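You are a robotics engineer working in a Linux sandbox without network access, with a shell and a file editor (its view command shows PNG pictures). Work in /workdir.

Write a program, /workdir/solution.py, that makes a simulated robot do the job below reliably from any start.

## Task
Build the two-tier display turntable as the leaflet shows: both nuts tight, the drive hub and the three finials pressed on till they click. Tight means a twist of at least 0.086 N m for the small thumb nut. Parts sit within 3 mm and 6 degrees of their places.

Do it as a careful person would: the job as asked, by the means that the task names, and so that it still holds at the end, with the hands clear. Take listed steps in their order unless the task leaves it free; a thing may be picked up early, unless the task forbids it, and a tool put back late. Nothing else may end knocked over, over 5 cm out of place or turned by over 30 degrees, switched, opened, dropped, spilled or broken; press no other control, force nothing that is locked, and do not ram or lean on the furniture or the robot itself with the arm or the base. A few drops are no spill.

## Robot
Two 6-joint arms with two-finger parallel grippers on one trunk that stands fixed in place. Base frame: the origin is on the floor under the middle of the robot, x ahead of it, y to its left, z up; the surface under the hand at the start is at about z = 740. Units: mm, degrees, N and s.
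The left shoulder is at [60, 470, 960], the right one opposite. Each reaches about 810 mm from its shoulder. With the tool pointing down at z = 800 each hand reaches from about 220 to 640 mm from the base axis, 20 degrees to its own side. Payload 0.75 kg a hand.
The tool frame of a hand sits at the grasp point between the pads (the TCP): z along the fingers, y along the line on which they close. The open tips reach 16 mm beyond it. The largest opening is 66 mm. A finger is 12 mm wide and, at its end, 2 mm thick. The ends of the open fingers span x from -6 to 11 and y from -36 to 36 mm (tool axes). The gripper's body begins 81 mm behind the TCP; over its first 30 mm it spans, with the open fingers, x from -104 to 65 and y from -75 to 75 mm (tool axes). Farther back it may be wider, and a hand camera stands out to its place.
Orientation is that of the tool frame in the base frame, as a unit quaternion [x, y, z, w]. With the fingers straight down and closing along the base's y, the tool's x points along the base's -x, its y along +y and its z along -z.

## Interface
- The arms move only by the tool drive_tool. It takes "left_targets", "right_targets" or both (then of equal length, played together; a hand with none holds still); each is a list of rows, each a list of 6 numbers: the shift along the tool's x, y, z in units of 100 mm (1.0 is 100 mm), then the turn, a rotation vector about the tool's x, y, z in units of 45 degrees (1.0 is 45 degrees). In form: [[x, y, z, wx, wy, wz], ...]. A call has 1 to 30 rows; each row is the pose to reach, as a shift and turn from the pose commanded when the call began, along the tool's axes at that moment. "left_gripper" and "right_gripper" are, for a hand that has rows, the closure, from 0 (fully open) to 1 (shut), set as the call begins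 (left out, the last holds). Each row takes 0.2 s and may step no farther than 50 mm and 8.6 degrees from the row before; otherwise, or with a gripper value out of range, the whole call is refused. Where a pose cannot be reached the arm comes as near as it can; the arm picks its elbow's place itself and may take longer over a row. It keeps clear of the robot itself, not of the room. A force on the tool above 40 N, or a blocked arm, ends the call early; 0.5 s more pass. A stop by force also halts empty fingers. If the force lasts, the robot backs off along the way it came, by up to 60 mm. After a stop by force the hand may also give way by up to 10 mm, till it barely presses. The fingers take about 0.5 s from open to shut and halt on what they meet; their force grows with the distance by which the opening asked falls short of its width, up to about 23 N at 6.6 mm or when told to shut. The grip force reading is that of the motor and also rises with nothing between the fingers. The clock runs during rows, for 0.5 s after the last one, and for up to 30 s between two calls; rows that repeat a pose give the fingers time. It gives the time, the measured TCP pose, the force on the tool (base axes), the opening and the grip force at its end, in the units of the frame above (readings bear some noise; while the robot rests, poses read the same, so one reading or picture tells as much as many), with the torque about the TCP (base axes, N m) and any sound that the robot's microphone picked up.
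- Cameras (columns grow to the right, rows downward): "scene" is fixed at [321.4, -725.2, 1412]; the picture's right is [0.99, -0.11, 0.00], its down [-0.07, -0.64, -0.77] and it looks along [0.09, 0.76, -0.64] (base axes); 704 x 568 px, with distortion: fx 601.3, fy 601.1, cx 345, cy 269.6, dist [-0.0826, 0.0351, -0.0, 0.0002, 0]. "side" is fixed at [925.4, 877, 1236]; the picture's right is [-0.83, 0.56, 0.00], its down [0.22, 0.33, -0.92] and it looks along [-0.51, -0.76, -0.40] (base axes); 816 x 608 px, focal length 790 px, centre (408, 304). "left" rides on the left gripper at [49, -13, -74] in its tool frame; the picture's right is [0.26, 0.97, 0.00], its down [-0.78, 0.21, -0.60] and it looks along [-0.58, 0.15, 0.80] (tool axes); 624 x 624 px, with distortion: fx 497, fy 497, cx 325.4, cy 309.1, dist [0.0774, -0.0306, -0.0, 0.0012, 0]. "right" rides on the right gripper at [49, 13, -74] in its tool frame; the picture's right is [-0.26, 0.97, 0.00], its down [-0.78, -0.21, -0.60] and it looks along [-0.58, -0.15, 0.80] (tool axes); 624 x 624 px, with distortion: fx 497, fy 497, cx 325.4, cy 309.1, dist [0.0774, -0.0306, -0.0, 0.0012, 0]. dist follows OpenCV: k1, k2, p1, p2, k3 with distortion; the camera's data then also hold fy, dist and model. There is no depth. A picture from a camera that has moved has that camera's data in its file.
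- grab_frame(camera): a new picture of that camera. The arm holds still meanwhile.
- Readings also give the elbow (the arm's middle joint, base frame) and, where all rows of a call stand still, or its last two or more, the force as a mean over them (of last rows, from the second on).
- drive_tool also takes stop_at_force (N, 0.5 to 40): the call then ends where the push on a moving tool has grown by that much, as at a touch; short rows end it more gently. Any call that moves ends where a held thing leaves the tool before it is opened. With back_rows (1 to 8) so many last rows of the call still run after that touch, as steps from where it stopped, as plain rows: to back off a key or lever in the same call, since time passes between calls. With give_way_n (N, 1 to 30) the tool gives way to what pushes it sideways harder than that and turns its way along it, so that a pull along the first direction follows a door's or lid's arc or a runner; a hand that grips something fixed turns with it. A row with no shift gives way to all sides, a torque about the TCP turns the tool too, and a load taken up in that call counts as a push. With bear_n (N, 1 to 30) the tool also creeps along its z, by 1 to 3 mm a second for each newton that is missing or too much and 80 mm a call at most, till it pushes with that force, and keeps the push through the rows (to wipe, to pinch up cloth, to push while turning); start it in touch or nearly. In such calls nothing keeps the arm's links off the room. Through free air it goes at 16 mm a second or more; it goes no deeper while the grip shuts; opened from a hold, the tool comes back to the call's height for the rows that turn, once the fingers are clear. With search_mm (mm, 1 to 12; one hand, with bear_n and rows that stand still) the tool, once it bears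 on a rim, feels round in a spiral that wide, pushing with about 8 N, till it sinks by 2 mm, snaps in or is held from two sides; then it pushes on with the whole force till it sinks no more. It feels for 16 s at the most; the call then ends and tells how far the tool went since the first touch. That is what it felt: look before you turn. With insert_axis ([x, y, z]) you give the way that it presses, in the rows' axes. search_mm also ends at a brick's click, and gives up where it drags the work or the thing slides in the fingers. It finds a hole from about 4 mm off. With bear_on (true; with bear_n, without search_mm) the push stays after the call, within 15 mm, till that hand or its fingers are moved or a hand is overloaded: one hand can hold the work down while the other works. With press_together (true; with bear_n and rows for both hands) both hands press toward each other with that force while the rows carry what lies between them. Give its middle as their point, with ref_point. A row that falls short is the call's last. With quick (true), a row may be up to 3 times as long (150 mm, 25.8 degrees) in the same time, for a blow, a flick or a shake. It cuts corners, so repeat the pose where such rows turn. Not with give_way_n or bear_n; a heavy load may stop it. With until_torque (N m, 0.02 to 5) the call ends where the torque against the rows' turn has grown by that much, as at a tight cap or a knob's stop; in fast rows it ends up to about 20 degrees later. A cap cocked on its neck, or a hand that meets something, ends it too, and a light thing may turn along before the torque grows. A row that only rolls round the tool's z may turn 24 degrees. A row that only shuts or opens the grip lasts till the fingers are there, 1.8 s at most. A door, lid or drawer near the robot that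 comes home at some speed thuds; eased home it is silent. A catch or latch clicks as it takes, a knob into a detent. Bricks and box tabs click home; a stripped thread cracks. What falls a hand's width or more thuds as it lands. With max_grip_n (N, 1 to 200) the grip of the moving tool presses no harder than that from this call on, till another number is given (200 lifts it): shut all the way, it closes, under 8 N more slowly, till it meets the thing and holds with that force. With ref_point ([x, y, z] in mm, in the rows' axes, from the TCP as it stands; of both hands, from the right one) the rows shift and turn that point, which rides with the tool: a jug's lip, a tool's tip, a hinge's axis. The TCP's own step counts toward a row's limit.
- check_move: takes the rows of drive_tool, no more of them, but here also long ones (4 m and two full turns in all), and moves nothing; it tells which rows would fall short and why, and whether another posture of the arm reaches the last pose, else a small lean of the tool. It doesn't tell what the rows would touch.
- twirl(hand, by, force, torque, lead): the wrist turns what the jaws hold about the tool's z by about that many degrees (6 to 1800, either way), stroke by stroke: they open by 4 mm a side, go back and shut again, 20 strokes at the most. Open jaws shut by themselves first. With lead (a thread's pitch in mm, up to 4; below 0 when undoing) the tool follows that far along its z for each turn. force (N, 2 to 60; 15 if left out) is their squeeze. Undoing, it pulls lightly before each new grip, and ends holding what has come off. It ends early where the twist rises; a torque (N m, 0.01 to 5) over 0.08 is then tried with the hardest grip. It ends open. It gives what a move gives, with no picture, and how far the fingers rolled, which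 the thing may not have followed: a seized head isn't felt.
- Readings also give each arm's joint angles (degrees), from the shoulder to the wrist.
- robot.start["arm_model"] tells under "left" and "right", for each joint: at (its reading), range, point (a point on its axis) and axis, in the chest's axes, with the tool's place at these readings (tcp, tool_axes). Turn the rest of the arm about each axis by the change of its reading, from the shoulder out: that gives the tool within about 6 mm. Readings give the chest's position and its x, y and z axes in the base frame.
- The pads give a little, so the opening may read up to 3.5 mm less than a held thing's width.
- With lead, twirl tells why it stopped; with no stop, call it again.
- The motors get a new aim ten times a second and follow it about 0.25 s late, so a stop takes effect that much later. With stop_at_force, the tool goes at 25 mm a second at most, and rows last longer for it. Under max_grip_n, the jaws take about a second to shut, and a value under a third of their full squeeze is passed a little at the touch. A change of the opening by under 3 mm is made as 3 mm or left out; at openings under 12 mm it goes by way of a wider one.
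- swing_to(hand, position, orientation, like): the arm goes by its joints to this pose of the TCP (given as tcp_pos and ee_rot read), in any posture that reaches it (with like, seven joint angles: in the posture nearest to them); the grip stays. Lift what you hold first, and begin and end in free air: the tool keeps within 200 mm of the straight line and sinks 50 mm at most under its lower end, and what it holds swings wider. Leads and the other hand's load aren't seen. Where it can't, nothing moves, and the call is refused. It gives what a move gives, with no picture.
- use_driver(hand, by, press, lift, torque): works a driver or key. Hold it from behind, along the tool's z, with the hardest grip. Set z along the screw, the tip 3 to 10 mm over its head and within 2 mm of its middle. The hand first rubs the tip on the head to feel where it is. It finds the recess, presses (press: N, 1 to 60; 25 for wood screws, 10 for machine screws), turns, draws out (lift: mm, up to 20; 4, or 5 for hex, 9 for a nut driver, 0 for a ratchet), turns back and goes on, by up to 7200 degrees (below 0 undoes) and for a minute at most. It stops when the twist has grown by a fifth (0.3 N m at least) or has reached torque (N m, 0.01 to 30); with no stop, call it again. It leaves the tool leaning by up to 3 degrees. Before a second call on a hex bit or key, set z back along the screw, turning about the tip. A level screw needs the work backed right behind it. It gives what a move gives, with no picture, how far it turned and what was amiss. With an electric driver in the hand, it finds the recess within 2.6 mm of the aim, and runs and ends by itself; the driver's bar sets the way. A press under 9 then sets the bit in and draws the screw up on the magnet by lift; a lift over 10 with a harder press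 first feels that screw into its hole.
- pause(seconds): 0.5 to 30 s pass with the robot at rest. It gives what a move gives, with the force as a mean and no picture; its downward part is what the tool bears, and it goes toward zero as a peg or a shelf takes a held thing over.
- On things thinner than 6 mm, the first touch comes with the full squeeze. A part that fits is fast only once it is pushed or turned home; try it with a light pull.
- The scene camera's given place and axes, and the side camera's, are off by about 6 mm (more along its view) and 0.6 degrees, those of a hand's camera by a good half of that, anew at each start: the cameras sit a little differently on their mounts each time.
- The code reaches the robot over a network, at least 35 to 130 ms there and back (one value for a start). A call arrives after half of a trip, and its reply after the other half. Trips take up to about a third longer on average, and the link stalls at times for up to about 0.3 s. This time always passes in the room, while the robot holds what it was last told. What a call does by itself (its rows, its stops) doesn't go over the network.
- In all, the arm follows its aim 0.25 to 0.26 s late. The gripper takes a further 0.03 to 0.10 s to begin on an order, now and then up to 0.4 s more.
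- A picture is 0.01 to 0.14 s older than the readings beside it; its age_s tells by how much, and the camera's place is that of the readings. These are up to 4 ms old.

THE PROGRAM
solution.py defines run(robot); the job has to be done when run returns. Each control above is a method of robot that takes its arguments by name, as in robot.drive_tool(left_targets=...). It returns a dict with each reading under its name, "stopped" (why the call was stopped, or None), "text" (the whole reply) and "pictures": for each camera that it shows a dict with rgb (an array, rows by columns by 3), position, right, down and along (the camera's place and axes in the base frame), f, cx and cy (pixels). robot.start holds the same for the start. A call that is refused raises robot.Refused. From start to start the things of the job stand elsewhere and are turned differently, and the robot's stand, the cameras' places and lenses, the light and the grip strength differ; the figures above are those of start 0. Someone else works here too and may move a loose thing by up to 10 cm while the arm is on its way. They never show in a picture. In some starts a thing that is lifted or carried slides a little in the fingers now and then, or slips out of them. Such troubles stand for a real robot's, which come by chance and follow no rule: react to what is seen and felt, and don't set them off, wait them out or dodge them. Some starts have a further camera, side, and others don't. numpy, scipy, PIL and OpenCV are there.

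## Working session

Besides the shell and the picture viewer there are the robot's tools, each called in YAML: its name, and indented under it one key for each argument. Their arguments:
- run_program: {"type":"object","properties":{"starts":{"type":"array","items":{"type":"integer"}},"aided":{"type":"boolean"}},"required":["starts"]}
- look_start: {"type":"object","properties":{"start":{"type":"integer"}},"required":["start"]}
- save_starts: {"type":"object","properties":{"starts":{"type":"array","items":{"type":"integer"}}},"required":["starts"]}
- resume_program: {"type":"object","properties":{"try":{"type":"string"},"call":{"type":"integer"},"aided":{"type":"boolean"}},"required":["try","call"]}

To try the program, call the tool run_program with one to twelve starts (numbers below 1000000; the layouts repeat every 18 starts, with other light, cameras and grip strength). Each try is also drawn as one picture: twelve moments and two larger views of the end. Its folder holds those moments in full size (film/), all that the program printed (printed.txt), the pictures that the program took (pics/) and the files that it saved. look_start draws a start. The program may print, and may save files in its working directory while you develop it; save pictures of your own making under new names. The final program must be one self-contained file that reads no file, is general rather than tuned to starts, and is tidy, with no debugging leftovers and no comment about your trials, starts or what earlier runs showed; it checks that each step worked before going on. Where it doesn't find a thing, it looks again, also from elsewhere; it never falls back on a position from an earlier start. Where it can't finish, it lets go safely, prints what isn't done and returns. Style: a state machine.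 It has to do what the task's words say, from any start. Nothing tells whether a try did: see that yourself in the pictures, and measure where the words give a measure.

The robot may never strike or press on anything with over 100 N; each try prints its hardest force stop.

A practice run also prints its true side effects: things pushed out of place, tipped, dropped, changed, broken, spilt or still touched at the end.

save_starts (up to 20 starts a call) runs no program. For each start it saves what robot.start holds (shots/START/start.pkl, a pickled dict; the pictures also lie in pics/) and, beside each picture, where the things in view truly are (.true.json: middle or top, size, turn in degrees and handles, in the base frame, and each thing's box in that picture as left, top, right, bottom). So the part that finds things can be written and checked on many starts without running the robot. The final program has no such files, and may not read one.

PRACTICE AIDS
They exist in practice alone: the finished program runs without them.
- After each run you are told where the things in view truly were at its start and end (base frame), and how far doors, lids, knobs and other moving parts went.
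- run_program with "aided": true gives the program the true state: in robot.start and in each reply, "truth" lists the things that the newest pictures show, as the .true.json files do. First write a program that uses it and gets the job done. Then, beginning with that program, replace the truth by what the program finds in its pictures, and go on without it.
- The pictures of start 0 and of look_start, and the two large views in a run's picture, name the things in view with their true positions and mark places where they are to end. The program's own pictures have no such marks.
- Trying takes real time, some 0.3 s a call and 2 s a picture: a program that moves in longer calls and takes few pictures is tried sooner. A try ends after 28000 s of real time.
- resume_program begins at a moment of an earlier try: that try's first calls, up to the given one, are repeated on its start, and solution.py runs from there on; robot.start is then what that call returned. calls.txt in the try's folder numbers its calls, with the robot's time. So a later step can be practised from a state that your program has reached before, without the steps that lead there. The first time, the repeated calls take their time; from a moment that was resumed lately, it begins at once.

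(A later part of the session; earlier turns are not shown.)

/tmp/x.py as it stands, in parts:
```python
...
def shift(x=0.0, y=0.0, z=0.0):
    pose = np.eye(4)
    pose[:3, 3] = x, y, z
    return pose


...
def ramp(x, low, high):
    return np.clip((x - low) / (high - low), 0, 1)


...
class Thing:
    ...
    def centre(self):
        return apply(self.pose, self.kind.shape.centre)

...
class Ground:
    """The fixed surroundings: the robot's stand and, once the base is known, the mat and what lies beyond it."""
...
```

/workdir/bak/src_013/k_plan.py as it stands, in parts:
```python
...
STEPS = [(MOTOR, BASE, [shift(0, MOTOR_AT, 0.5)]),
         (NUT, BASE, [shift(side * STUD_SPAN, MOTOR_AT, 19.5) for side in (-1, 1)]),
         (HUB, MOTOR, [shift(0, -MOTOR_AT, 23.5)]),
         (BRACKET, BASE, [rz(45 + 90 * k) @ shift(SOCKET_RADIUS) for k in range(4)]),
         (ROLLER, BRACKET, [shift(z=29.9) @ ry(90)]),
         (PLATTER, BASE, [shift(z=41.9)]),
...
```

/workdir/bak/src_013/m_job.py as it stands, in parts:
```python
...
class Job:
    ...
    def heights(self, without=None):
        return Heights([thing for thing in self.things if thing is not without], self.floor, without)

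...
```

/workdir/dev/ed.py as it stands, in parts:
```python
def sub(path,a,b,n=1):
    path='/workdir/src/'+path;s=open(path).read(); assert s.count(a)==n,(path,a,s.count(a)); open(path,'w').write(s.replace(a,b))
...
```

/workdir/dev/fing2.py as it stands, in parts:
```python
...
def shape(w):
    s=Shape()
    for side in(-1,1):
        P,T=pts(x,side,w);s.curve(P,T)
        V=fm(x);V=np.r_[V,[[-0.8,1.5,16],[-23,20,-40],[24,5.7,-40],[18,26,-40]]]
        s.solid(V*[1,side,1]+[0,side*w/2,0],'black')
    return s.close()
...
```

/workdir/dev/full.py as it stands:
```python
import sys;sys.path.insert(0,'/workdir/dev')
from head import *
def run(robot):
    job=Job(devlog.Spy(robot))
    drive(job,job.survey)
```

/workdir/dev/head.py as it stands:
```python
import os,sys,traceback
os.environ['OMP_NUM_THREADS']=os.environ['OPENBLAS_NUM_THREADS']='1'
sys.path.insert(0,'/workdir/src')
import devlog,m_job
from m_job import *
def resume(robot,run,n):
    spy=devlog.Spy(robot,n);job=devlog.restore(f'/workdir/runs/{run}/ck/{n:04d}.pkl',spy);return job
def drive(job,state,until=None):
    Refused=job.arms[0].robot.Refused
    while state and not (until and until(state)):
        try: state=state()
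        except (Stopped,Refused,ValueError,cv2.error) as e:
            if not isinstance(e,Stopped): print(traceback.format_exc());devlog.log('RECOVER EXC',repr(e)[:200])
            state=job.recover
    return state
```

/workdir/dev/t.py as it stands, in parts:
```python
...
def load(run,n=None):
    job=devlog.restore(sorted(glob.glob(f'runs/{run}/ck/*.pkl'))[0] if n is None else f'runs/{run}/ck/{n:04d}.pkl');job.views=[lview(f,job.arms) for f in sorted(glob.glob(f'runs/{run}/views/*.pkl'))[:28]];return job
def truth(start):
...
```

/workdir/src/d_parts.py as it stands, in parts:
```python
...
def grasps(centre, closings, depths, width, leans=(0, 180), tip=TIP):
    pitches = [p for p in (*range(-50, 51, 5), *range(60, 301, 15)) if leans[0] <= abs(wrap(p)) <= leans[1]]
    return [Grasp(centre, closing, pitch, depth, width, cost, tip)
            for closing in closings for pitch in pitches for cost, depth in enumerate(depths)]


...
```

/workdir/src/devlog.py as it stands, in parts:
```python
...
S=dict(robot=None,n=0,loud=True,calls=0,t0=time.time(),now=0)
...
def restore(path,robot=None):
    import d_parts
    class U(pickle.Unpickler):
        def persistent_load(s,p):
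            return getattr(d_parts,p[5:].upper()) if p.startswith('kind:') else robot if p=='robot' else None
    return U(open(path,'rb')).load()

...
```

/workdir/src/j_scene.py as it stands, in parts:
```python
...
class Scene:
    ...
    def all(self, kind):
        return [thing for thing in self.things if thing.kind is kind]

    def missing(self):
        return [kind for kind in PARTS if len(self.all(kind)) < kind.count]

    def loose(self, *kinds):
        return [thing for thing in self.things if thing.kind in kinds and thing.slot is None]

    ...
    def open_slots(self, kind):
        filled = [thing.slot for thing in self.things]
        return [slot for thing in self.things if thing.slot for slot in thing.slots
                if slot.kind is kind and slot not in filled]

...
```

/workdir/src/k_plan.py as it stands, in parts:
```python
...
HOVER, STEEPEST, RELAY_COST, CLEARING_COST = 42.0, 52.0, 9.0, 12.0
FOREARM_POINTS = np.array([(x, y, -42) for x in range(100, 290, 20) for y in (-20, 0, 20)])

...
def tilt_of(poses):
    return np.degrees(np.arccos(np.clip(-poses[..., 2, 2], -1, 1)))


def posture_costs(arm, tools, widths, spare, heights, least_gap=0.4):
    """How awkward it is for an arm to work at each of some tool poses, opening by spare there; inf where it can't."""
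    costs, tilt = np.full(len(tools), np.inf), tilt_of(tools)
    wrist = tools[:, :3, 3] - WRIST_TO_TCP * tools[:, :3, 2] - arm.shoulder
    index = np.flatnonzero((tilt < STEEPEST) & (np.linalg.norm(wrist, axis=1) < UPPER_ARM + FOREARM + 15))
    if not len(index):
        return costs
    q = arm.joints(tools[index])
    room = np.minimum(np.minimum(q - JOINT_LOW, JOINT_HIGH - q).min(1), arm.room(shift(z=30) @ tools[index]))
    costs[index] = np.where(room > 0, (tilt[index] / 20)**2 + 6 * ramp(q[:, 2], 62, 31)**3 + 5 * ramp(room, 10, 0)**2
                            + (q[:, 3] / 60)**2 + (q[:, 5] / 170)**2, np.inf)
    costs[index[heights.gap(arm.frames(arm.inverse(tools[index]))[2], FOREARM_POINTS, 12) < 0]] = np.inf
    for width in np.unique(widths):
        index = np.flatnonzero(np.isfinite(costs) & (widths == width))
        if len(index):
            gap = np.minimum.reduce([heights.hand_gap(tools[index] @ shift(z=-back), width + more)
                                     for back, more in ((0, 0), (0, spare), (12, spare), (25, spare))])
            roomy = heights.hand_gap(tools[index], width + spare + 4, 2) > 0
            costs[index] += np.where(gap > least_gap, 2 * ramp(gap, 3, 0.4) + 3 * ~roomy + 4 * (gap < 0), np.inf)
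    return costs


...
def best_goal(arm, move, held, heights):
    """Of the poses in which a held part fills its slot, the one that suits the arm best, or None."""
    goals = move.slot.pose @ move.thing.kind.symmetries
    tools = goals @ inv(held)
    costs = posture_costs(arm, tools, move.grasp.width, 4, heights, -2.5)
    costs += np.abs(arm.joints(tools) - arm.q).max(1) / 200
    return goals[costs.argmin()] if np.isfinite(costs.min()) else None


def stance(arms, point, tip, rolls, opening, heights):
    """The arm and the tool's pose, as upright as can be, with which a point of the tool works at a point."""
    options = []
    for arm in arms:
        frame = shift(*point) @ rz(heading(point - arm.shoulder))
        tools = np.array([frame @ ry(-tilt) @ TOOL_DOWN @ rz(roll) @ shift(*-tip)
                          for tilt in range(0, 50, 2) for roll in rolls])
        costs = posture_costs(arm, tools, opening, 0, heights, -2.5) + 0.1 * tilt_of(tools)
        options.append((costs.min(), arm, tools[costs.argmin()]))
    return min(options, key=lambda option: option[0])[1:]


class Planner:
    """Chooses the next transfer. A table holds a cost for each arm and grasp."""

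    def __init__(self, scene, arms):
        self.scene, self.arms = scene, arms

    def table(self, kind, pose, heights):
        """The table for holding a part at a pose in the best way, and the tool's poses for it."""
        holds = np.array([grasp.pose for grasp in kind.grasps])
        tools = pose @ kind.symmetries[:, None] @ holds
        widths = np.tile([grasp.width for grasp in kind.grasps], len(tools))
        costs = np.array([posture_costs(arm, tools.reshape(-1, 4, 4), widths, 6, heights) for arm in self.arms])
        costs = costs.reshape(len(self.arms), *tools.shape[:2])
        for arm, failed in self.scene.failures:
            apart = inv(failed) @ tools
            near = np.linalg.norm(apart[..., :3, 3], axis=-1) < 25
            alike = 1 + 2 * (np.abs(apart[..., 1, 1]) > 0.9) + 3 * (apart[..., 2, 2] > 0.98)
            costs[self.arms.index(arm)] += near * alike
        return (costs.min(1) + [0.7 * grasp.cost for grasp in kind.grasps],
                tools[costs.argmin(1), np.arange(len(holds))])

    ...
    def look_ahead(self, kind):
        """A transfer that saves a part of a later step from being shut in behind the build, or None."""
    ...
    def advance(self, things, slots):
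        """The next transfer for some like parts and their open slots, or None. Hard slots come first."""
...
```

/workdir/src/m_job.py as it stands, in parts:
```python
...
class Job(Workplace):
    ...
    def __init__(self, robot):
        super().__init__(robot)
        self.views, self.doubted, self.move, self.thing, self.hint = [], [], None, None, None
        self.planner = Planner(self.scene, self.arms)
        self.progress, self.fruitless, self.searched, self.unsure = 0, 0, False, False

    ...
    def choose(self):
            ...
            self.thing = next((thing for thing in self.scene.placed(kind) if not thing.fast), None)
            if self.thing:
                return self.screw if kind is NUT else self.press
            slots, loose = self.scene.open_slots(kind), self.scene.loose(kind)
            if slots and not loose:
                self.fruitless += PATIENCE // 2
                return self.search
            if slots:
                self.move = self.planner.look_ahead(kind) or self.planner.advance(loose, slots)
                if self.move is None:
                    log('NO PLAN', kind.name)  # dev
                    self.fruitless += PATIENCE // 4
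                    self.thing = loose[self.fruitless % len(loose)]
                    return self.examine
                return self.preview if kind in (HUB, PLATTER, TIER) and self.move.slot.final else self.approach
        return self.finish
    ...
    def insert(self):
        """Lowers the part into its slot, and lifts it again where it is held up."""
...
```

```bash
cd /workdir && cat src/f_arm.py src/l_work.py
```

```text
from e_chain import *  # dev

# ---------------------------------------------------------------------------
# Driving one arm. Each joint trails its aim by a sag and by a slack from friction.
# ---------------------------------------------------------------------------

FULL_OPENING, SNAPS = 66.0, ('snap', 'click')
JOINT_STIFFNESS = np.array([180.0, 250.0, 420.0, 60.0, 230.0, 25.0])
DEAD_BAND = np.array([0.02, 0.03, 0.04, 0.04, 0.04, 0.1])
LEARNING = np.array([0.6, 0.4, 0.35, 0.35, 0.35, 0.3])


class Stopped(Exception):
    """The robot ended a move early."""


class Arm(Chain):
    """An arm with its calibration. Poses are true ones, joint angles are as the robot reads them."""

    def __init__(self, robot, side):
        super().__init__(side)
        self.robot, self.side = robot, side
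        along, right = unit([-0.577, -0.1525 * self.sign, 0.8025]), unit([-0.1525 * self.sign, 0.577, 0])
        self.listed_mount = shift(48.7, 13 * self.sign, -73.3)
        self.listed_mount[:3, :3] = np.c_[right, np.cross(along, right), along]
        self.finger_mount = self.mount = self.listed_mount
        self.offsets, self.drift, self.footing = np.zeros(6), np.zeros(3), np.eye(4)
        self.bias, self.way = np.zeros((2, 6)), np.zeros(6)
        self.payload, self.heard, self.clicks, self.balance = 0.0, set(), 0, np.ones(3)
        self.note(robot.start)
        self.aim = self.q

    @property
    def pose(self):
        return self.tool(self.q)

    def excess(self, q):
        """How far the true joint angles lie from the read ones: fixed offsets, and a drift of the tool."""
        q = np.clip(q, JOINT_LOW - 3, JOINT_HIGH + 3)
        return self.offsets + 100 * (self.inverse(shift(*self.drift / 100) @ self.forward(q)) - q)

    def tool(self, q):
        return self.footing @ self.forward(q + self.excess(q))

    def joints(self, poses):
        q = true = self.inverse(inv(self.footing) @ poses)
        for _ in range(8 if true.ndim == 1 else 3):
            q = true - self.excess(q)
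        return q

    def room(self, poses):
        """How many degrees the joints stay inside their limits at these poses."""
        q = self.joints(poses)
        return np.minimum(q - JOINT_LOW, JOINT_HIGH - q).min(-1)

    def note(self, reply):
        """Takes the readings from a reply, merging the rounded joint angles with the rounded pose."""
        q = np.delete(np.array(reply[self.side + '_joint angles'], float), 2)
        model = self.forward(q)
        rotation = Rotation.from_quat(reply[self.side + '_ee_rot']) * Rotation.from_matrix(model[:3, :3].T)
        miss = np.r_[reply[self.side + '_tcp_pos'] - model[:3, 3], rotation.as_rotvec(degrees=True), np.zeros(6)]
        weights = 1 / np.repeat([0.15, 0.08, 0.05, 0.05], 3)
        rows = np.r_[self.jacobian(q), np.eye(6)] * weights[:, None]
        self.q = q + np.linalg.lstsq(rows, miss * weights, rcond=None)[0]
        self.width = float(reply[self.side + '_grip_width'])
        self.reply = reply
        for line in reply['text'].lower().splitlines():
            if line.startswith('heard'):
                sounds = line.replace(',', ' ').split()
                self.heard.update(sounds)
                self.clicks += sum(sound in SNAPS for sound in sounds) - sounds.count('pop')

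    def has_heard(self, *sounds):
        """Whether one of these sounds came since this was last asked."""
        found = self.heard.intersection(sounds)
        self.heard -= found
        return bool(found)

    def view(self, picture):
        view = View(picture)
        view.q = self.inverse(view.given @ inv(self.listed_mount))
        view.arm, view.width = self, self.width
        return self.register(view)

    def register(self, view):
        """Places one of this arm's views by the present calibration."""
        view.tool = self.tool(view.q)
        view.pose = view.tool @ self.mount
        view.blockers = [(finger_shape(round(view.width)), view.tool)]
        view.balance, view.bare = tuple(self.balance), None
        return view

    def look(self):
        picture = self.robot.grab_frame(camera=self.side)['pictures'][self.side]
        view = self.view(picture)
        keep(view, picture)  # dev
        return view

    def lag(self, q, way):
        """By how much the joints stand beyond their aims after moving that way (0: midway in their slack)."""
        weight = self.load(q)[1]
        sag = np.array([0, 0.21 * weight, 0.25, 0, 0.15, 0]) + self.deflection(q, -9.81 * self.payload * UP)
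        slack = np.array([0.16, 0.5 + 0.087 * abs(weight), 0.3, 0.15, 0.3, 0.17])
        return sag + self.bias.mean(0) - way * (slack + (self.bias[0] - self.bias[1]) / 2)

    def deflection(self, q, force):
        """How far the joints give under a force on the finger tips."""
        jacobian = self.jacobian(q).T
        motion = jacobian[:, :3] + np.radians(np.cross(jacobian[:, 3:], self.forward(q)[:3, :3] @ TIP))
        return np.degrees(np.degrees(motion @ force) / 1000 / JOINT_STIFFNESS)

    def take(self, reply, aim):
        self.note(reply)
        self.aim = aim
        trace(self)  # dev
        if reply['stopped']:
            self.aim = self.q
            raise Stopped(reply['stopped'])

    def send(self, aims, opening=None, **options):
        """Drives through joint aims, one a row. The tool strays from them by a millimetre or two."""
        rows = []
        for aim in np.minimum(aims, JOINT_STOPS):
            last = rows[-1] if rows else self.aim
            step = to_twist(inv(self.forward(last)) @ self.forward(aim))
            count = int(max(norm(step[:3]) / 47, norm(step[3:]) / 8.2, abs(aim[5] - last[5]) / 8.2)) + 1
            rows += list(np.linspace(last, aim, count + 1)[1:])
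        if opening is not None:
            options[self.side + '_gripper'] = float(np.clip(1 - opening / FULL_OPENING, 0, 1))
        for first in range(0, len(rows), 30):
            origin, part = inv(self.forward(self.aim)), rows[first:first + 30]
            targets = [(to_twist(origin @ self.forward(aim)) / np.repeat([100, 45], 3)).tolist() for aim in part]
            self.take(self.robot.drive_tool(**{self.side + '_targets': targets}, **options), part[-1])

    def set_aim(self, aim):
        """Gives the joints a nearby aim, which they then have exactly."""
        aim = np.minimum(aim, JOINT_STOPS)
        pose = self.forward(aim)
        try:
            self.take(self.robot.swing_to(hand=self.side, position=pose[:3, 3].tolist(),
                                          orientation=Rotation.from_matrix(pose[:3, :3]).as_quat().tolist(),
                                          like=np.insert(aim, 2, 0).tolist()), aim)
        except self.robot.Refused:
            self.send([aim])

    def reach(self, pose):
        """Joint angles for a pose. Where the arm is too short, the tool leans so that its tip still gets there."""
        tip = apply(pose, TIP)
        lean = shift(*tip) @ to_pose(np.r_[0, 0, 0, 0.25 * unit(np.cross(self.shoulder - tip, pose[:3, 2]))])
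        for _ in range(40):
            q = self.joints(pose)
            if q[2] > JOINT_LOW[2] - 1:
                break
            pose = lean @ shift(*-tip) @ pose
        return np.clip(q, JOINT_LOW - 1, JOINT_HIGH + 1)

    def step(self, pose, free=True, push=0.0):
        """A short and exact move, with a downward push. In free air it also shows how the joints lag."""
        q = self.reach(pose)
        way = np.sign(q - self.q) * (np.abs(q - self.q) > DEAD_BAND)
        if way[1] * self.way[1] < 0 and not push:
            self.set_aim(self.q - self.lag(self.q, 0.7 * way))
        self.set_aim(q - self.lag(q, np.where(way != 0, way, 0.5 * self.way)) + self.deflection(q, -push * UP))
        self.way = np.where(way != 0, way, self.way)
        if free:
            miss = np.clip(self.q - q, -0.6, 0.6) * (way != 0)
            self.bias += LEARNING * miss * np.where([way < 0, way > 0], 1, 0.3)

    def follow(self, path, opening=None):
        """Drives through joint angles, one a row, taking up the slack."""
        aims, last = [], self.q
        for q in path:
            way = np.sign(q - last) * (np.abs(q - last) > DEAD_BAND / np.sqrt(len(path)))
            aims.append(q - self.lag(q, way))
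            self.way, last = np.where(way != 0, way, self.way), q
        self.send(aims + aims[-1:] * 2, opening)

    def sweep(self, corners, opening=None, speed=1.0):
        """Goes through joint angles at an even pace, starting and ending gently."""
        corners = np.array([self.q, *corners])
        dense = np.concatenate([np.linspace(a, b, 8, False) for a, b in zip(corners, corners[1:])] + [corners[-1:]])
        poses = [self.forward(q) for q in dense]
        steps = [to_twist(inv(a) @ b) for a, b in zip(poses, poses[1:])]
        gone = np.cumsum([0] + [max(norm(s[:3]) / 42, norm(s[3:]) / 7.5, 1e-6) for s in steps])
        k = np.arange(int(gone[-1] / speed) + 3)
        pace = np.cumsum(np.minimum(1, np.minimum(0.5 * (k + 1), 0.12 * 2.5**k[::-1].clip(0, 9))))
        marks = pace / pace[-1] * gone[-1]
        self.follow(np.array([np.interp(marks, gone, column) for column in dense.T]).T, opening)

    def shift_by(self, offset):
        """Moves the tool in a straight line, with care over the first stretch."""
        start = self.pose
        for share in (0.3, 1.0):
            self.step(shift(*(share * offset)) @ start, share == 1)

    def error(self, target, point, along):
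        """How far a point of the tool has yet to go along a line, and by how much it is beside it."""
        offset = apply(target, point) - apply(self.pose, point)
        return float(offset @ along), norm(offset - along * (offset @ along))

    def approach(self, target, point, along, stops, tolerance):
        """Steps along the line to a target, halting so far from it, and then onto that line if it is beside it."""
        for ahead in stops:
            self.step(shift(*(-ahead * along)) @ target)
            log('   step', round(ahead, 1), np.round(self.error(target, point, along), 2))  # dev
        for _ in range(4):
            ahead, beside = self.error(target, point, along)
            if beside < tolerance:
                break
            self.step(shift(*(-max(ahead, stops[-1]) * along)) @ target)
            log('   again', np.round(self.error(target, point, along), 2))  # dev

    def settle(self, target, point, tolerance):
        """Steps until a point of the tool is at its target."""
        for _ in range(5):
            if norm(apply(target, point) - apply(self.pose, point)) < tolerance:
                break
            self.step(target)

    def creep(self, target, point, along, stride, force=0.0):
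        """Goes along a line in short steps, pushing up to that hard where it is held up; tells what is left."""
        push = 0.0
        for _ in range(16):
            ahead = self.error(target, point, along)[0]
            if ahead < 0.7 or push > force:
                break
            length = min(stride, ahead)
            self.step(shift(*((length - ahead) * along)) @ target, False, -push * along[2])
            moved = ahead - self.error(target, point, along)[0]
            log('   creep', push, np.round(self.error(target, point, along), 2))  # dev
            push = push + 2.5 if moved < 0.3 * length else max(push - 2.5, 0)
        return self.error(target, point, along)[0]

    def press(self, target, point, way, most):
        """Pushes a point of the tool at a target, harder and harder, up to a force; tells whether something snaps."""
        steering = np.zeros(3)
        for push in np.arange(6, 1.4 * most, 3.5):
            offset, felt = apply(target, point) - apply(self.pose, point), self.reply[self.side + '_contact_force']
            strained = push > 10 and (felt[2] > most or norm(felt) > 34 or norm(offset) > 7)
            if strained or self.heard.intersection(SNAPS):
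                break
            steering[:2] += 0.2 * offset[:2]
            q = self.reach(shift(z=-offset[2] - 0.5) @ target)
            give = self.deflection(q, push * way + steering)
            self.way = np.clip(2 * give, -1, 1)
            self.set_aim(q - self.lag(q, self.way) + give)
            log('   press', push, np.round(self.error(target, point, -UP), 1), np.round(self.reply[self.side + '_contact_force']), (apply(self.pose, point) - apply(target, point))[:2].round(1), way[:2])  # dev
        return self.has_heard(*SNAPS)

    def roll(self, angle):
        """Turns the last joint alone to an angle, counted clockwise about the tool's z."""
        self.set_aim(np.r_[(self.q - self.lag(self.q, 0))[:5], angle * self.sign])

    def twist(self, angle, torque):
        """Turns the last joint by an angle; tells whether the torque against it reached that much on the way."""
        rows = [[0, 0, 0, 0, 0, a / 45] for a in np.linspace(0, angle, min(30, abs(angle) // 4) + 1)[1:]]
        self.relax()
        try:
            self.take(self.robot.drive_tool(**{self.side + '_targets': rows}, until_torque=torque),
                      self.aim + [0, 0, 0, 0, 0, angle * self.sign])
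        except Stopped as stop:
            if 'torque' not in str(stop):
                raise
            self.relax()
            return True
        return False

    def jaws(self, opening):
        self.send([self.aim] * 4, opening)

    def relax(self):
        """Takes the push off without moving."""
        self.set_aim(self.q - self.lag(self.q, 0))
from k_plan import *  # dev

# ---------------------------------------------------------------------------
# Moves that the states share
# ---------------------------------------------------------------------------


class Workplace:
    """The two arms and the table. One arm works while the other one is parked."""

    def __init__(self, robot):
        self.arms = [Arm(robot, 'left'), Arm(robot, 'right')]
        self.scene, self.active = Scene(), None

    def travel(self, arm, pose, opening=None, carried=None):
        if self.active not in (None, arm):
            self.park(self.active)
        self.active = arm
        if arm.aim is arm.q:
            arm.relax()
        load = carried and apply(carried.held, carried.thing.kind.skin)
        heights = self.scene.heights(carried and carried.thing)
        arm.sweep(route(arm, pose, heights, max(arm.width, opening or 0), load), opening, 0.7 if carried else 1.0)

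    def park(self, arm):
        self.active = arm
        self.travel(arm, shift(330, -470 * arm.sign, 1010) @ TOOL_DOWN, FULL_OPENING)
        self.active = None

    def look_at(self, arm, target, distance, wanted_slant=25):
        """A view of a point from about that far, or None where the arm can't get one."""
        heights = self.scene.heights()
        for reach in (distance, 1.2 * distance, 1.5 * distance, 0.8 * distance):
            poses = viewpoints(arm, target, reach, heights)
            if len(poses):
                effort = np.abs(arm.joints(poses) - arm.q).max(1)
                cost = np.abs(slant(arm, poses) - wanted_slant) + 0.15 * effort
                self.travel(arm, poses[cost.argmin()], FULL_OPENING)
                return arm.look()
        return None

    def nearer_arm(self, point):
        return min(self.arms, key=lambda arm: norm(point - arm.shoulder) - 60 * (arm is self.active))

    def sweep_table(self, arm, aside):
        """Views of an arm's half of the table from high up; aside shifts the grid that they look at."""
        for x, y in ((380, 590), (590, 590), (590, 350), (380, 350), (380, 110), (590, 110)):
            view = self.look_at(arm, apply(aside, [x, -y * arm.sign, TABLE_TOP]), 350)
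            if view:
                yield view

    def sweep_area(self, arm, columns, rows, distance):
        """Views of a grid of points on an arm's side of the work area."""
        low, high = WORK_AREA + [[0.3 * distance], [-0.3 * distance]]
        for k, y in enumerate(np.linspace(low[1], high[1], rows)):
            for x in np.linspace(low[0], high[0], columns)[::(-1)**k]:
                point = apply(self.scene.ground.base, [x, y, -PLATE])
                view = self.look_at(arm, point, distance) if point[1] * arm.sign < 0 else None
                if view:
                    yield view

    def look_around(self, point, distance, count):
        """Views of a point from different sides."""
        arm, heights, sides = self.nearer_arm(point), self.scene.heights(), []
        for reach in (distance, 1.3 * distance, 1.7 * distance):
            poses = viewpoints(arm, point, reach, heights)
            while len(poses) > 5 and len(sides) < count:
                axes = poses[:, :3, :3] @ arm.mount[:3, 2]
                cost = np.abs(slant(arm, poses) - 33) + 0.1 * np.abs(arm.joints(poses) - arm.q).max(1)
                best = (cost + sum(np.maximum(250 * (axes @ side) - 170, 0) for side in sides)).argmin()
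                sides.append(axes[best])
                self.travel(arm, poses[best], FULL_OPENING)
                yield arm.look()

    def search_rounds(self, hint):
        """Series of views in which to look for missing parts: near a point first, then all over the table."""
        if hint is not None:
            ring = [self.scene.ground.within(hint + [*polar(85, angle), 0], 40) for angle in range(45, 360, 90)]
            yield self.look_around(self.scene.ground.within(hint, 40) + 10 * UP, 230, 3)
            yield (view for point in ring for view in self.look_around(point, 250, 1))
        for columns, rows, distance in ((2, 5, 320), (3, 6, 250)):
            for arm in sorted(self.arms, key=lambda arm: arm is not self.active):
                yield self.sweep_area(arm, columns, rows, distance)

    def circle_landmarks(self, arm, landmarks):
        """Views of some landmarks from postures that differ as much as can be."""
        heights = self.scene.heights()
        options = [(pose, thing, far) for thing in landmarks for far in (190, 250, 320, 400)
                   for pose in viewpoints(arm, thing.centre, far, heights) if slant(arm, pose) < 58]
        joints = arm.joints(np.array([pose for pose, _, _ in options]))
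        worth = np.array([(1 if thing.kind is BASE else 0.6) * 250 / max(far, 250) for _, thing, far in options])
        worth *= (0.5 + 0.5 * ramp(joints[:, 2], 35, 55)) * (np.abs(joints[:, 5]) < 120)
        chosen = [int(worth.argmax())]
        while len(chosen) < 8:
            apart = np.linalg.norm((joints[:, None] - joints[chosen]) * [3, 2, 1, 2, 1, 1], axis=2)
            chosen.append(int((apart.min(1) * worth).argmax()))
        while chosen:
            k = min(chosen, key=lambda k: np.abs(joints[k] - arm.q).max())
            chosen.remove(k)
            self.travel(arm, options[k][0], FULL_OPENING)
            yield arm.look()
```

```bash
cd /workdir && cat dev/p1.py; cat dev/pall.sh; cat dev/ed.py; cat dev/build.py; cat dev/sum.sh
```

```text
from t import *
import os
LAY={0:'031_start0',3:'031_start3',6:'031_start6',9:'031_start9',10:'031_start10',11:'031_start11',2:'030_start2',4:'030_start4',7:'030_start7',8:'030_start8',1:'026_start1',5:'026_start5',**{k:f'032_start{k}' for k in range(12,18)}}
def survey(n):
    os.makedirs('dev/surv',exist_ok=True)
    p=f'dev/surv/{n}.pkl'
    if not os.path.exists(p):
        import shutil;shutil.copy(sorted(glob.glob(f'runs/{LAY[n]}/ck/*.pkl'))[0],p)
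    import d_parts;d_parts.FENCE=None
    job=devlog.restore(p);sc=job.scene;sc.failures=[];sc.things=[t for t in sc.things if t.kind]
    sc.ground=Ground(sc.all(BASE)[0].pose);sc.lost=[]
    if n==6 and not sc.all(MOTOR): sc.things.append(Thing(MOTOR,shift(590,-36,sc.floor)))
    if n==9 and not sc.all(MOTOR): sc.things.append(Thing(MOTOR,shift(574,-31,sc.floor)@rz(-76)@shift(*-MOTOR.shape.centre[:2])))
    for t in sc.things:
        t.slots=Thing(t.kind,t.pose).slots;t.mapped=t.assessed=None
        for s in t.slots: s.parent=t
    return job
def why(job,t,slots,n):
    sc=job.scene;H=sc.heights(t);free=Heights([],sc.ground,t);P=Planner(sc,job.arms)
    def d(pose,H):
        c,T=P.table(t.kind,pose,H)
        return ' '.join('-' if not np.isfinite(c[a].min()) else f"{c[a].min():.0f}({tilt_of(T[a])[np.isfinite(c[a])].min():.0f}-{tilt_of(T[a])[np.isfinite(c[a])].max():.0f})" for a in (0,1))
    print('  ',n,t.kind.name,t.centre.round(),'axis',t.pose[:3,2].round(2),'bottom',round(t.bottom-sc.floor),'pick',d(t.pose,H),'| free',d(t.pose,free),'| place',[d(s.pose,H) for s in slots],flush=True)
def simulate(job,n):
    sc=job.scene;t0=time.time();out=[];devlog.S['loud']=False;P=Planner(sc,job.arms)
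    if sc.missing(): out.append('MISSING '+str([k.name for k in sc.missing()]))
    for kind,*_ in STEPS:
        k=0
        while sc.open_slots(kind) and sc.loose(kind):
            slots,th=sc.open_slots(kind),sc.loose(kind)
            tr=P.look_ahead(kind) or P.advance(th,slots);k+=1
            if tr is None or k>14:
                out.append(f'{kind.name.upper()}-FAIL{[t.centre.round().astype(int).tolist() for t in th]}')
                for t in th: why(job,t,slots,n)
                for t,s in zip(th,slots): t.pose=s.pose;t.slot=s
                break
            K=tr.thing.kind;H=sc.heights(tr.thing);a=job.arms.index(tr.arm)
            c,T=P.table(K,tr.slot.pose,H);g=K.grasps.index(tr.grasp);c0=P.table(K,tr.thing.pose,H)[0][a,g]
            if not tr.slot.final or c0>5 or c[a,g]>5: out.append(f"{K.name[:3]}{'' if tr.slot.final else '*' if K is kind else '!'}:{tr.arm.side[0]}{tilt_of(tr.tool):.0f}/{c0:.0f}>{tilt_of(T[a,g]):.0f}/{c[a,g]:.0f}"+(str(tr.slot.pose[:3,3].astype(int).tolist()) if K is TIER and not tr.slot.final else ''))
            tr.thing.pose=T[a,g]@inv(tr.grasp.pose)
            if tr.slot.final: tr.thing.slot=tr.slot
    print(n,f'{time.time()-t0:.0f}s',' '.join(out),flush=True)
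if __name__=='__main__':
    for n in (map(int,sys.argv[1:]) if sys.argv[1:] else range(18)): simulate(survey(n),n)
export OMP_NUM_THREADS=1; cd /workdir; (python dev/p1.py 0 1 2 3 4 5 6 7 8 > /tmp/a.txt 2>&1 &  python dev/p1.py 9 10 11 12 13 14 15 16 17 > /tmp/b.txt 2>&1; wait); cat /tmp/a.txt /tmp/b.txt
def sub(path,a,b,n=1):
    path='/workdir/src/'+path;s=open(path).read(); assert s.count(a)==n,(path,a,s.count(a)); open(path,'w').write(s.replace(a,b))
def between(path,a,b,new):
    path='/workdir/src/'+path;s=open(path).read(); i=s.index(a); j=s.index(b,i) if b else len(s); open(path,'w').write(s[:i]+new+s[j:])
"""build.py [out]: concatenates src/ without the dev lines and checks the result"""
import glob,re,sys,ast,builtins,collections
out=sys.argv[1] if len(sys.argv)>1 else '/workdir/final.py'
text=open('/workdir/src/HEAD.txt').read()
for f in sorted(glob.glob('/workdir/src/[a-z]_*.py')):
    lines=[l for l in open(f).read().splitlines() if not l.rstrip().endswith('# dev')]
    text+='\n'+'\n'.join(lines).strip('\n')+'\n\n'
text=re.sub(r'\n{4,}','\n\n\n',text).rstrip('\n')+'\n'
open(out,'w').write(text)
tree=ast.parse(text)
for i,l in enumerate(text.splitlines(),1):
    if len(l)>120: print('LONG',i,len(l),l.strip()[:60])
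names=collections.Counter()
for n in ast.walk(tree):
    if isinstance(n,ast.Name) and isinstance(n.ctx,ast.Load): names[n.id]+=1
    if isinstance(n,ast.Attribute) and isinstance(n.ctx,ast.Load): names[n.attr]+=1
stored=set()
for n in ast.walk(tree):
    if isinstance(n,(ast.FunctionDef,ast.ClassDef)): stored.add(n.name)
    elif isinstance(n,ast.Name) and isinstance(n.ctx,ast.Store): stored.add(n.id)
    elif isinstance(n,ast.Attribute) and isinstance(n.ctx,ast.Store): stored.add(n.attr)
    elif isinstance(n,ast.alias): stored.add((n.asname or n.name).split('.')[0])
    elif isinstance(n,ast.arg): stored.add(n.arg)
    elif isinstance(n,ast.ExceptHandler) and n.name: stored.add(n.name)
print('unused:',sorted(s for s in stored if not names[s] and s not in('_','run','__init__')))
print('undefined:',sorted({n.id for n in ast.walk(tree) if isinstance(n,ast.Name) and isinstance(n.ctx,ast.Load)}-stored-set(dir(builtins))))
print(len(text.splitlines()),'lines')
cd /workdir; for d in runs/$1_*; do s=$(basename $d); echo "== $s snaps $(grep -c 'heard: snap' $d/log.txt)"; tail -5 $d/printed.txt; bash dev/ev.sh $s 66 | grep -v "plan\|heard: snap\|found" | cut -c1-100 | tr '\n' ';'; echo; done; python dev/pr.py $1; date
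```

```bash
cd /workdir && export OMP_NUM_THREADS=1 && cat > dev/e82.py <<'E'
from ed import *
sub('k_plan.py',"""            costs[index] += np.where(gap > least_gap, 2 * ramp(gap, 3, 0.4) + 3 * ~roomy + 4 * (gap < 0), np.inf)
""","""            tightness = 2 * ramp(gap, 3, CLEAR) + 3 * ~roomy + (4 - 2 * gap) * (gap < 0)
            costs[index] += np.where(gap > least_gap, tightness, np.inf)
""")
sub('k_plan.py',"spare, heights, least_gap=0.4):","spare, heights, least_gap=GRAZING):")
sub('k_plan.py',"FOREARM_POINTS = np","# The least gap under the hand: the one that is wanted, and the one that is put up with where nothing else works.\nCLEAR, GRAZING = 0.4, -2.5\nFOREARM_POINTS = np")
sub('k_plan.py',"4, heights, -2.5)","4, heights)")
sub('k_plan.py',"0, heights, -2.5)","0, heights)")
sub('k_plan.py',"""    def __init__(self, scene, arms):
        self.scene, self.arms = scene, arms
""","""    def __init__(self, scene, arms, least_gap):
        self.scene, self.arms, self.least_gap = scene, arms, least_gap
""")
sub('k_plan.py',"""        costs = np.array([posture_costs(arm, tools.reshape(-1, 4, 4), widths, 6, heights) for arm in self.arms])
        costs = costs.reshape(len(self.arms), *tools.shape[:2])
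""","""        costs = np.array([posture_costs(arm, tools.reshape(-1, 4, 4), widths, 6, heights, self.least_gap)
                          for arm in self.arms]).reshape(len(self.arms), *tools.shape[:2])
""")
sub('m_job.py',"        self.planner = Planner(self.scene, self.arms)\n","")
sub('m_job.py',"""                self.move = self.planner.look_ahead(kind) or self.planner.advance(loose, slots)
""","""                careful, tight = (Planner(self.scene, self.arms, gap) for gap in (CLEAR, GRAZING))
                self.move = careful.look_ahead(kind) or careful.advance(loose, slots) or tight.advance(loose, slots)
""")
E
cd dev && python e82.py && cd .. && grep -n "planner" src/*.py; cat > dev/p5.py <<'E'
from t import *
import os
def simulate(job,tag,rng,mover=0.0):
    sc=job.scene;t0=time.time();out=[];devlog.S['loud']=False
    P,B=(Planner(sc,job.arms,g) for g in (CLEAR,GRAZING))
    if sc.missing(): out.append('MISSING '+str([k.name for k in sc.missing()]))
    for kind,*_ in STEPS:
        k=0
        while sc.open_slots(kind) and sc.loose(kind):
            slots,th=sc.open_slots(kind),sc.loose(kind)
            Q=P;tr=P.look_ahead(kind) or P.advance(th,slots);k+=1
            if tr is None: Q=B;tr=B.advance(th,slots)
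            if tr is None or k>14:
                out.append(f'{kind.name.upper()}-FAIL{k}{[t.centre.round().astype(int).tolist() for t in th]}')
                for t,s in zip(th,slots): t.pose=s.pose;t.slot=s
                break
            K=tr.thing.kind;H=sc.heights(tr.thing);a=job.arms.index(tr.arm)
            c,T=Q.table(K,tr.slot.pose,H);g=K.grasps.index(tr.grasp);c0=Q.table(K,tr.thing.pose,H)[0][a,g]
            if Q is B or c0>11 or c[a,g]>11: out.append(('BOLD-' if Q is B else '')+f"{K.name[:3]}{'' if tr.slot.final else '*' if K is kind else '!'}:{tr.arm.side[0]}{tilt_of(tr.tool):.0f}/{c0:.0f}>{tilt_of(T[a,g]):.0f}/{c[a,g]:.0f}")
            tr.thing.pose=T[a,g]@inv(tr.grasp.pose)
            if tr.slot.final: tr.thing.slot=tr.slot
    print(tag,f'{time.time()-t0:.0f}s',' '.join(out),flush=True)
def first(run):
    for f in sorted(glob.glob(f'{run}/ck/*.pkl')):
        job=devlog.restore(f)
        if not job.scene.missing() and not any(t.vague for t in job.scene.things): return job
runs=sorted(r for n in ('046','047','051') for r in glob.glob(f'runs/{n}_*'))
runs.sort(key=lambda r:int(r.split('start')[1])%18)
part=int(sys.argv[1]);rng=np.random.default_rng(int(sys.argv[2])+part)
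for r in runs[part::2]:
    for rep in range(int(sys.argv[3])):
        job=first(r);sc=job.scene
        d=shift(rng.uniform(-1,3),rng.uniform(-3,3))
        for t in sc.things:
            t.pose=d@(shift(*rng.normal(0,0.6,2)) if t.kind in (NUT,HUB,FINIAL,BRACKET,MOTOR) else np.eye(4))@t.pose
        b=sc.all(BASE)[0];b.slot.offset=b.pose;sc.ground=Ground(b.pose)
        simulate(job,f"L{int(r.split('start')[1])%18} {r[5:]} {d[:2,3].round(1)}",rng)
E
(timeout 570 python dev/p5.py 0 0 1 > /tmp/a.txt 2>&1 & timeout 570 python dev/p5.py 1 0 1 > /tmp/b.txt 2>&1; wait); sort -V /tmp/a.txt /tmp/b.txt
```

```text
L0 046_start54 [ 1.5 -1.4] 19s 
L0 047_start54 [1.  2.7] 21s 
L0 051_start72 [ 1.5 -0.7] 21s 
L1 046_start55 [2.8 1.3] 18s 
L1 051_start73 [-0.7  2. ] 18s 
L2 046_start56 [2.3 1.1] 29s 
L2 051_start74 [0.8 2.7] 30s 
L3 046_start57 [0.7 0.5] 34s 
L3 051_start75 [2.6 1.9] 35s 
L4 046_start58 [ 1.5 -0.7] 35s 
L5 046_start59 [2.9 0.4] 43s 
L6 046_start60 [2.4 1.4] 37s 
L7 046_start61 [ 2.3 -0.5] 30s 
L8 047_start62 [ 2.1 -1.2] 22s 
L9 047_start63 [ 3.  -1.1] 34s 
L10 047_start64 [0.4 0.8] 22s nut:r35/15>35/5
L10 051_start82 [ 1.3 -3. ] 29s BOLD-nut:r35/17>35/5
L11 047_start65 [ 0.5 -0.1] 29s 
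L12 047_start66 [-0.5 -2.6] 29s 
L13 047_start67 [-0.4  2.7] 36s 
L14 047_start68 [1.4 0.9] 21s 
L15 051_start69 [ 0.  -1.4] 32s 
L16 051_start70 [-1.   1.5] 31s fin:l40/11>40/6
L17 051_start71 [ 2. -1.] 26s fin:l45/11>45/8 fin:l50/15>50/10
```

```bash
cd /workdir && export OMP_NUM_THREADS=1 && cat > solution.py <<'E'
import sys;sys.path.insert(0,'/workdir/dev')
from head import *
def run(robot):
    job=resume(robot,'051_start82',288)
    drive(job,job.choose,lambda s: s==job.choose and sum(t.fast for t in job.scene.all(NUT))==2)
E
(timeout 560 python dev/p5.py 0 10 1 > /tmp/a.txt 2>&1 & timeout 560 python dev/p5.py 1 10 1 > /tmp/b.txt 2>&1; wait); sort -V /tmp/a.txt /tmp/b.txt | grep -v 's $'
```

```text
L10 047_start64 [ 1.2 -2.8] 21s nut:r35/14>35/4
L10 051_start82 [2.2 1.3] 27s BOLD-nut:r30/18>30/3
L16 051_start70 [-0.5  2.8] 31s fin:l40/12>40/5
L17 051_start71 [1.8 0. ] 21s fin:l40/13>40/5 fin:l50/15>50/10
```

resume_program:
  try: "051_start82"
  call: 288

```text
start 82: the program ran to its end; ended at 1120 s after 441 calls; force stops 0; side effects: none; picture: runs/052_start82/film.png
truly, at the start (base frame, mm): green gear motor middle [618.0, -157.0, 767.0], turned -173.0 degrees; roller bracket middle [367.0, 336.0, 766.0], turned 125.0 degrees; orange roller middle [365.0, -165.0, 762.0], turned 173.0 degrees; roller bracket middle [479.0, 364.0, 766.0], turned 119.0 degrees; orange roller middle [365.0, -223.0, 762.0], turned 173.0 degrees; roller bracket middle [551.0, 118.0, 766.0], turned 107.0 degrees; orange roller middle [365.0, -281.0, 762.0], turned 173.0 degrees; roller bracket middle [410.0, 390.0, 766.0], turned -123.0 degrees; orange roller middle [365.0, -339.0, 762.0], turned 173.0 degrees; black platter middle [530.0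, 235.0, 771.0], turned -90.0 degrees; pillar middle [505.0, -160.0, 788.0], turned -90.0 degrees; pillar middle [505.0, -210.0, 788.0], turned -90.0 degrees; pillar middle [505.0, -260.0, 788.0], turned -90.0 degrees; white upper tier middle [595.0, -320.0, 771.0], turned -90.0 degrees; small thumb nut middle [367.0, -12.0, 755.0], turned -119.0 degrees; small thumb nut middle [611.0, -59.0, 755.0], turned 69.0 degrees
truly, at the end (base frame, mm): green gear motor middle [488.0, -36.0, 779.0], turned -91.0 degrees; roller bracket middle [367.0, 336.0, 766.0], turned 125.0 degrees; orange roller middle [364.0, -165.0, 762.0], turned -96.0 degrees; roller bracket middle [479.0, 364.0, 766.0], turned 119.0 degrees; orange roller middle [364.0, -223.0, 762.0], turned -96.0 degrees; roller bracket middle [551.0, 118.0, 766.0], turned 107.0 degrees; orange roller middle [364.0, -281.0, 762.0], turned -96.0 degrees; roller bracket middle [410.0, 390.0, 766.0], turned -123.0 degrees; orange roller middle [364.0, -339.0, 762.0], turned -96.0 degrees; black platter middle [530.0, 235.0, 771.0], turned -90.0 degrees; pillar middle [504.0, -160.0, 788.0], turned -90.0 degrees; pillar middle [504.0, -210.0, 788.0], turned -90.0 degrees; pillar middle [504.0, -260.0, 788.0], turned -90.0 degrees; white upper tier middle [595.0, -320.0, 771.0], turned -90.0 degrees; small thumb nut middle [460.0, -24.0, 787.0], turned -128.0 degrees; small thumb nut middle [517.0, -25.0, 787.0], turned 43.0 degrees
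```

```bash
cd /workdir && grep -v "REPLY" runs/052_start82/log.txt | cut -c1-150 | head -90
```

```text
[288 0s 7r] plan nut [614. -61. 758.] right to [521. -26. 783.] True costs 17.2 4.5 tilt 35
[290 483s 13r] relocate nut 0.7 108 [ 0.23 -0.01 -0.07 -0.2   1.39  0.  ]
[291 484s 14r]    step 32.0 [31.78  1.9 ]
[292 485s 14r]    step 14.9 [14.8   1.21]
[293 486s 15r]    again [14.53  0.5 ]
[294 486s 15r] relocate nut 0.56 82 [-0.3   0.04  0.16  0.04  0.55 -0.  ]
[295 487s 16r]    creep 0.0 [6.29 0.93]
[296 488s 17r]    creep 0 [0.12 0.43]
[296 488s 17r] grip at [0.12 0.43]
[297 490s 18r] gripped 14.3 15.1
[302 495s 24r] held 0.91 [ 0.08 -0.14  0.8  -0.14 -1.04 -0.09]
[302 495s 24r] anchor base 0.76 472 [-0.22 -0.02  0.21 -0.02  0.04 -0.01]
[304 497s 26r]    step 21.7 [21.45  1.09]
[305 498s 26r]    step 15.7 [15.07  1.03]
[306 498s 28r] held 0.89 [-0.13 -0.05  0.19 -0.13  0.28 -0.1 ]
[306 498s 28r] anchor base 0.76 442 [ 0.27 -0.13  0.3  -0.06  0.04 -0.01]
[307 499s 29r]    step 12.7 [13.46  0.57]
[308 500s 29r]    creep 0.0 [6.17 0.21]
[309 500s 30r]    creep 0 [2.46 0.68]
[310 501s 31r]    creep 0 [0.81 0.7 ]
[311 502s 33r]    creep 0 [0.9 0.5]
[312 503s 34r]    creep 2.5 [0.92 0.62]
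[313 504s 35r]    creep 5.0 [0.78 0.67]
[314 504s 36r]    creep 7.5 [0.72 0.71]
[314 504s 36r] inserted [4.42 0.71]
[320 510s 41r] anchor base 0.79 669 [ 0.26 -0.02 -0.03 -0.02 -0.09  0.09]
[320 510s 41r] gauge nut 0.57 108 [-0.37  0.36  6.91] [1.95 0.75 0.  ]
[322 515s 45r] anchor base 0.73 616 [-0.11  0.58  0.69 -0.13  0.09 -0.2 ]
[322 515s 45r] gauge nut 0.62 115 [-0.43 -0.24  5.12] [0.14 1.18 0.  ]
[323 516s 45r]    step 32.0 [31.72  1.11]
[324 517s 46r]    step 14 [14.33  0.58]
[329 525s 56r] stroke 0 5.13 True 1 14.3 46 S 30.3
[344 545s 79r] stroke 1 5.04 False 0 15.6 82 --- 29.9
[353 560s 96r] stroke 2 4.88 False 0 14.6 69 - 30.0
[356 563s 99r] anchor base 0.73 485 [-0.05  0.75  0.58 -0.13  0.07 -0.17]
[362 572s 111r] stroke 3 4.74 True 1 14.3 46 S 29.8
[372 588s 151r] stroke 4 4.65 False 0 15.3 82 --- 29.9
[378 602s 166r] stroke 5 4.49 False 0 15.0 69 - 29.9
[381 605s 170r] anchor base 0.74 467 [ 0.33 -0.19  0.45 -0.14  0.07 -0.3 ]
[390 618s 184r] stroke 6 4.36 True 1 14.3 51 S 30.0
[405 637s 207r] stroke 7 4.26 False 0 15.3 82 --- 30.5
[412 648s 219r] stroke 8 4.1 True 1 14.3 46 S 30.1
[415 652s 223r] anchor base 0.72 479 [-0.25 -0.39  0.52 -0.13  0.06  0.01]
[429 669s 242r] stroke 9 4.01 False 0 15.3 81 --- 30.4
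[436 681s 254r] stroke 10 3.85 True 1 14.3 47 S 29.9
[449 700s 276r] stroke 11 3.76 False 0 15.3 82 --- 29.9
[452 703s 280r] anchor base 0.73 491 [-0.22  0.01  0.59 -0.14  0.06  0.05]
[460 714s 293r] stroke 12 3.6 True 1 14.3 43 S 30.3
[471 731s 312r] stroke 13 3.52 False 0 15.6 82 --- 30.0
[479 742s 322r] stroke 14 3.36 True 1 13.9 32 S 29.9
[482 745s 326r] anchor base 0.72 509 [ 0.14  0.09  0.49 -0.13  0.04  0.03]
[490 758s 341r] stroke 15 3.3 False 0 15.3 82 --- 29.7
[496 772s 357r] stroke 16 3.14 True 1 14.6 57 S 30.3
[506 788s 376r] stroke 17 3.03 False 0 15.6 82 --- 29.7
[509 791s 379r] anchor base 0.72 501 [-0.1   0.12  0.59 -0.11  0.05  0.12]
[513 799s 389r] stroke 18 2.87 True 1 14.3 44 S 29.4
[522 814s 408r] stroke 19 2.78 False 0 15.3 82 --- 29.6
[529 825s 429r] stroke 20 2.63 True 1 14.3 41 S 29.6
[532 828s 432r] anchor base 0.72 504 [-0.18 -0.16  0.72 -0.12  0.06  0.13]
[541 843s 452r] stroke 21 2.55 False 0 15.3 82 --- 29.8
[547 854s 467r] stroke 22 2.39 True 1 13.9 38 S 30.4
[558 871s 488r] stroke 23 2.31 False 0 15.6 82 --- 30.1
[561 874s 493r] anchor base 0.73 495 [-0.03  0.02  0.7  -0.13  0.07  0.01]
[565 881s 502r] stroke 24 2.15 True 1 13.9 38 S 29.6
[574 896s 524r] stroke 25 2.08 False 0 15.3 82 --- 30.2
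[580 908s 539r] stroke 26 1.92 True 1 13.9 39 S 29.6
[583 910s 543r] anchor base 0.73 483 [ 0.02 -0.46  0.49 -0.15  0.05  0.18]
[592 925s 563r] stroke 27 1.84 False 0 15.6 81 --- 30.1
[602 938s 591r] stroke 28 1.69 True 1 13.9 38 S 30.1
[613 955s 613r] stroke 29 1.61 False 0 15.6 82 --- 29.8
[616 958s 618r] anchor base 0.72 484 [-0.33  0.3   0.55 -0.12  0.06 -0.08]
[621 966s 629r] stroke 30 1.45 True 1 13.9 38 S 30.2
[631 982s 649r] stroke 31 1.38 False 0 15.6 81 --- 30.4
[638 993s 664r] stroke 32 1.22 True 1 13.9 39 S 29.6
[641 996s 668r] anchor base 0.72 495 [-0.2  -0.18  0.57 -0.12  0.04  0.02]
[649 1009s 684r] stroke 33 1.15 False 0 15.3 82 --- 29.9
[657 1021s 703r] stroke 34 0.99 True 1 13.9 38 S 30.3
[666 1035s 722r] stroke 35 0.91 False 0 15.0 82 --- 29.7
[669 1039s 725r] anchor base 0.71 509 [-0.19 -0.09  0.52 -0.11  0.04  0.01]
[674 1047s 744r] stroke 36 0.75 True 1 14.3 41 S 29.8
[683 1062s 767r] stroke 37 0.67 False 0 15.3 82 --- 29.6
[690 1072s 782r] stroke 38 0.51 True 1 13.9 33 S 29.8
[693 1076s 786r] anchor base 0.72 495 [-0.16  0.08  0.54 -0.1   0.04  0.01]
[703 1089s 808r] stroke 39 0.45 True 2 13.9 33 SSS 29.9
[715 1103s 832r] stroke 40 0.38 True 3 14.3 36 -SS 30.1
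[724 1115s 849r] stroke 41 0.31 True 4 13.9 36 -S 30.1
[729 1120s 854r] anchor base 0.8 475 [ 0.28  0.3   0.17 -0.02  0.11 -0.36]
[729 1120s 854r] gauge nut 0.6 107 [-0.03 -0.43  0.98] [-0.75 -0.42 -0.  ]
```

```bash
cd /workdir && cp -r src bak/src_053 && cp dev/full.py solution.py && python dev/build.py && df -h /workdir | tail -1
```

```text
unused: []
undefined: []
2770 lines
/dev/vda        252G   22G   60G  27% /
```

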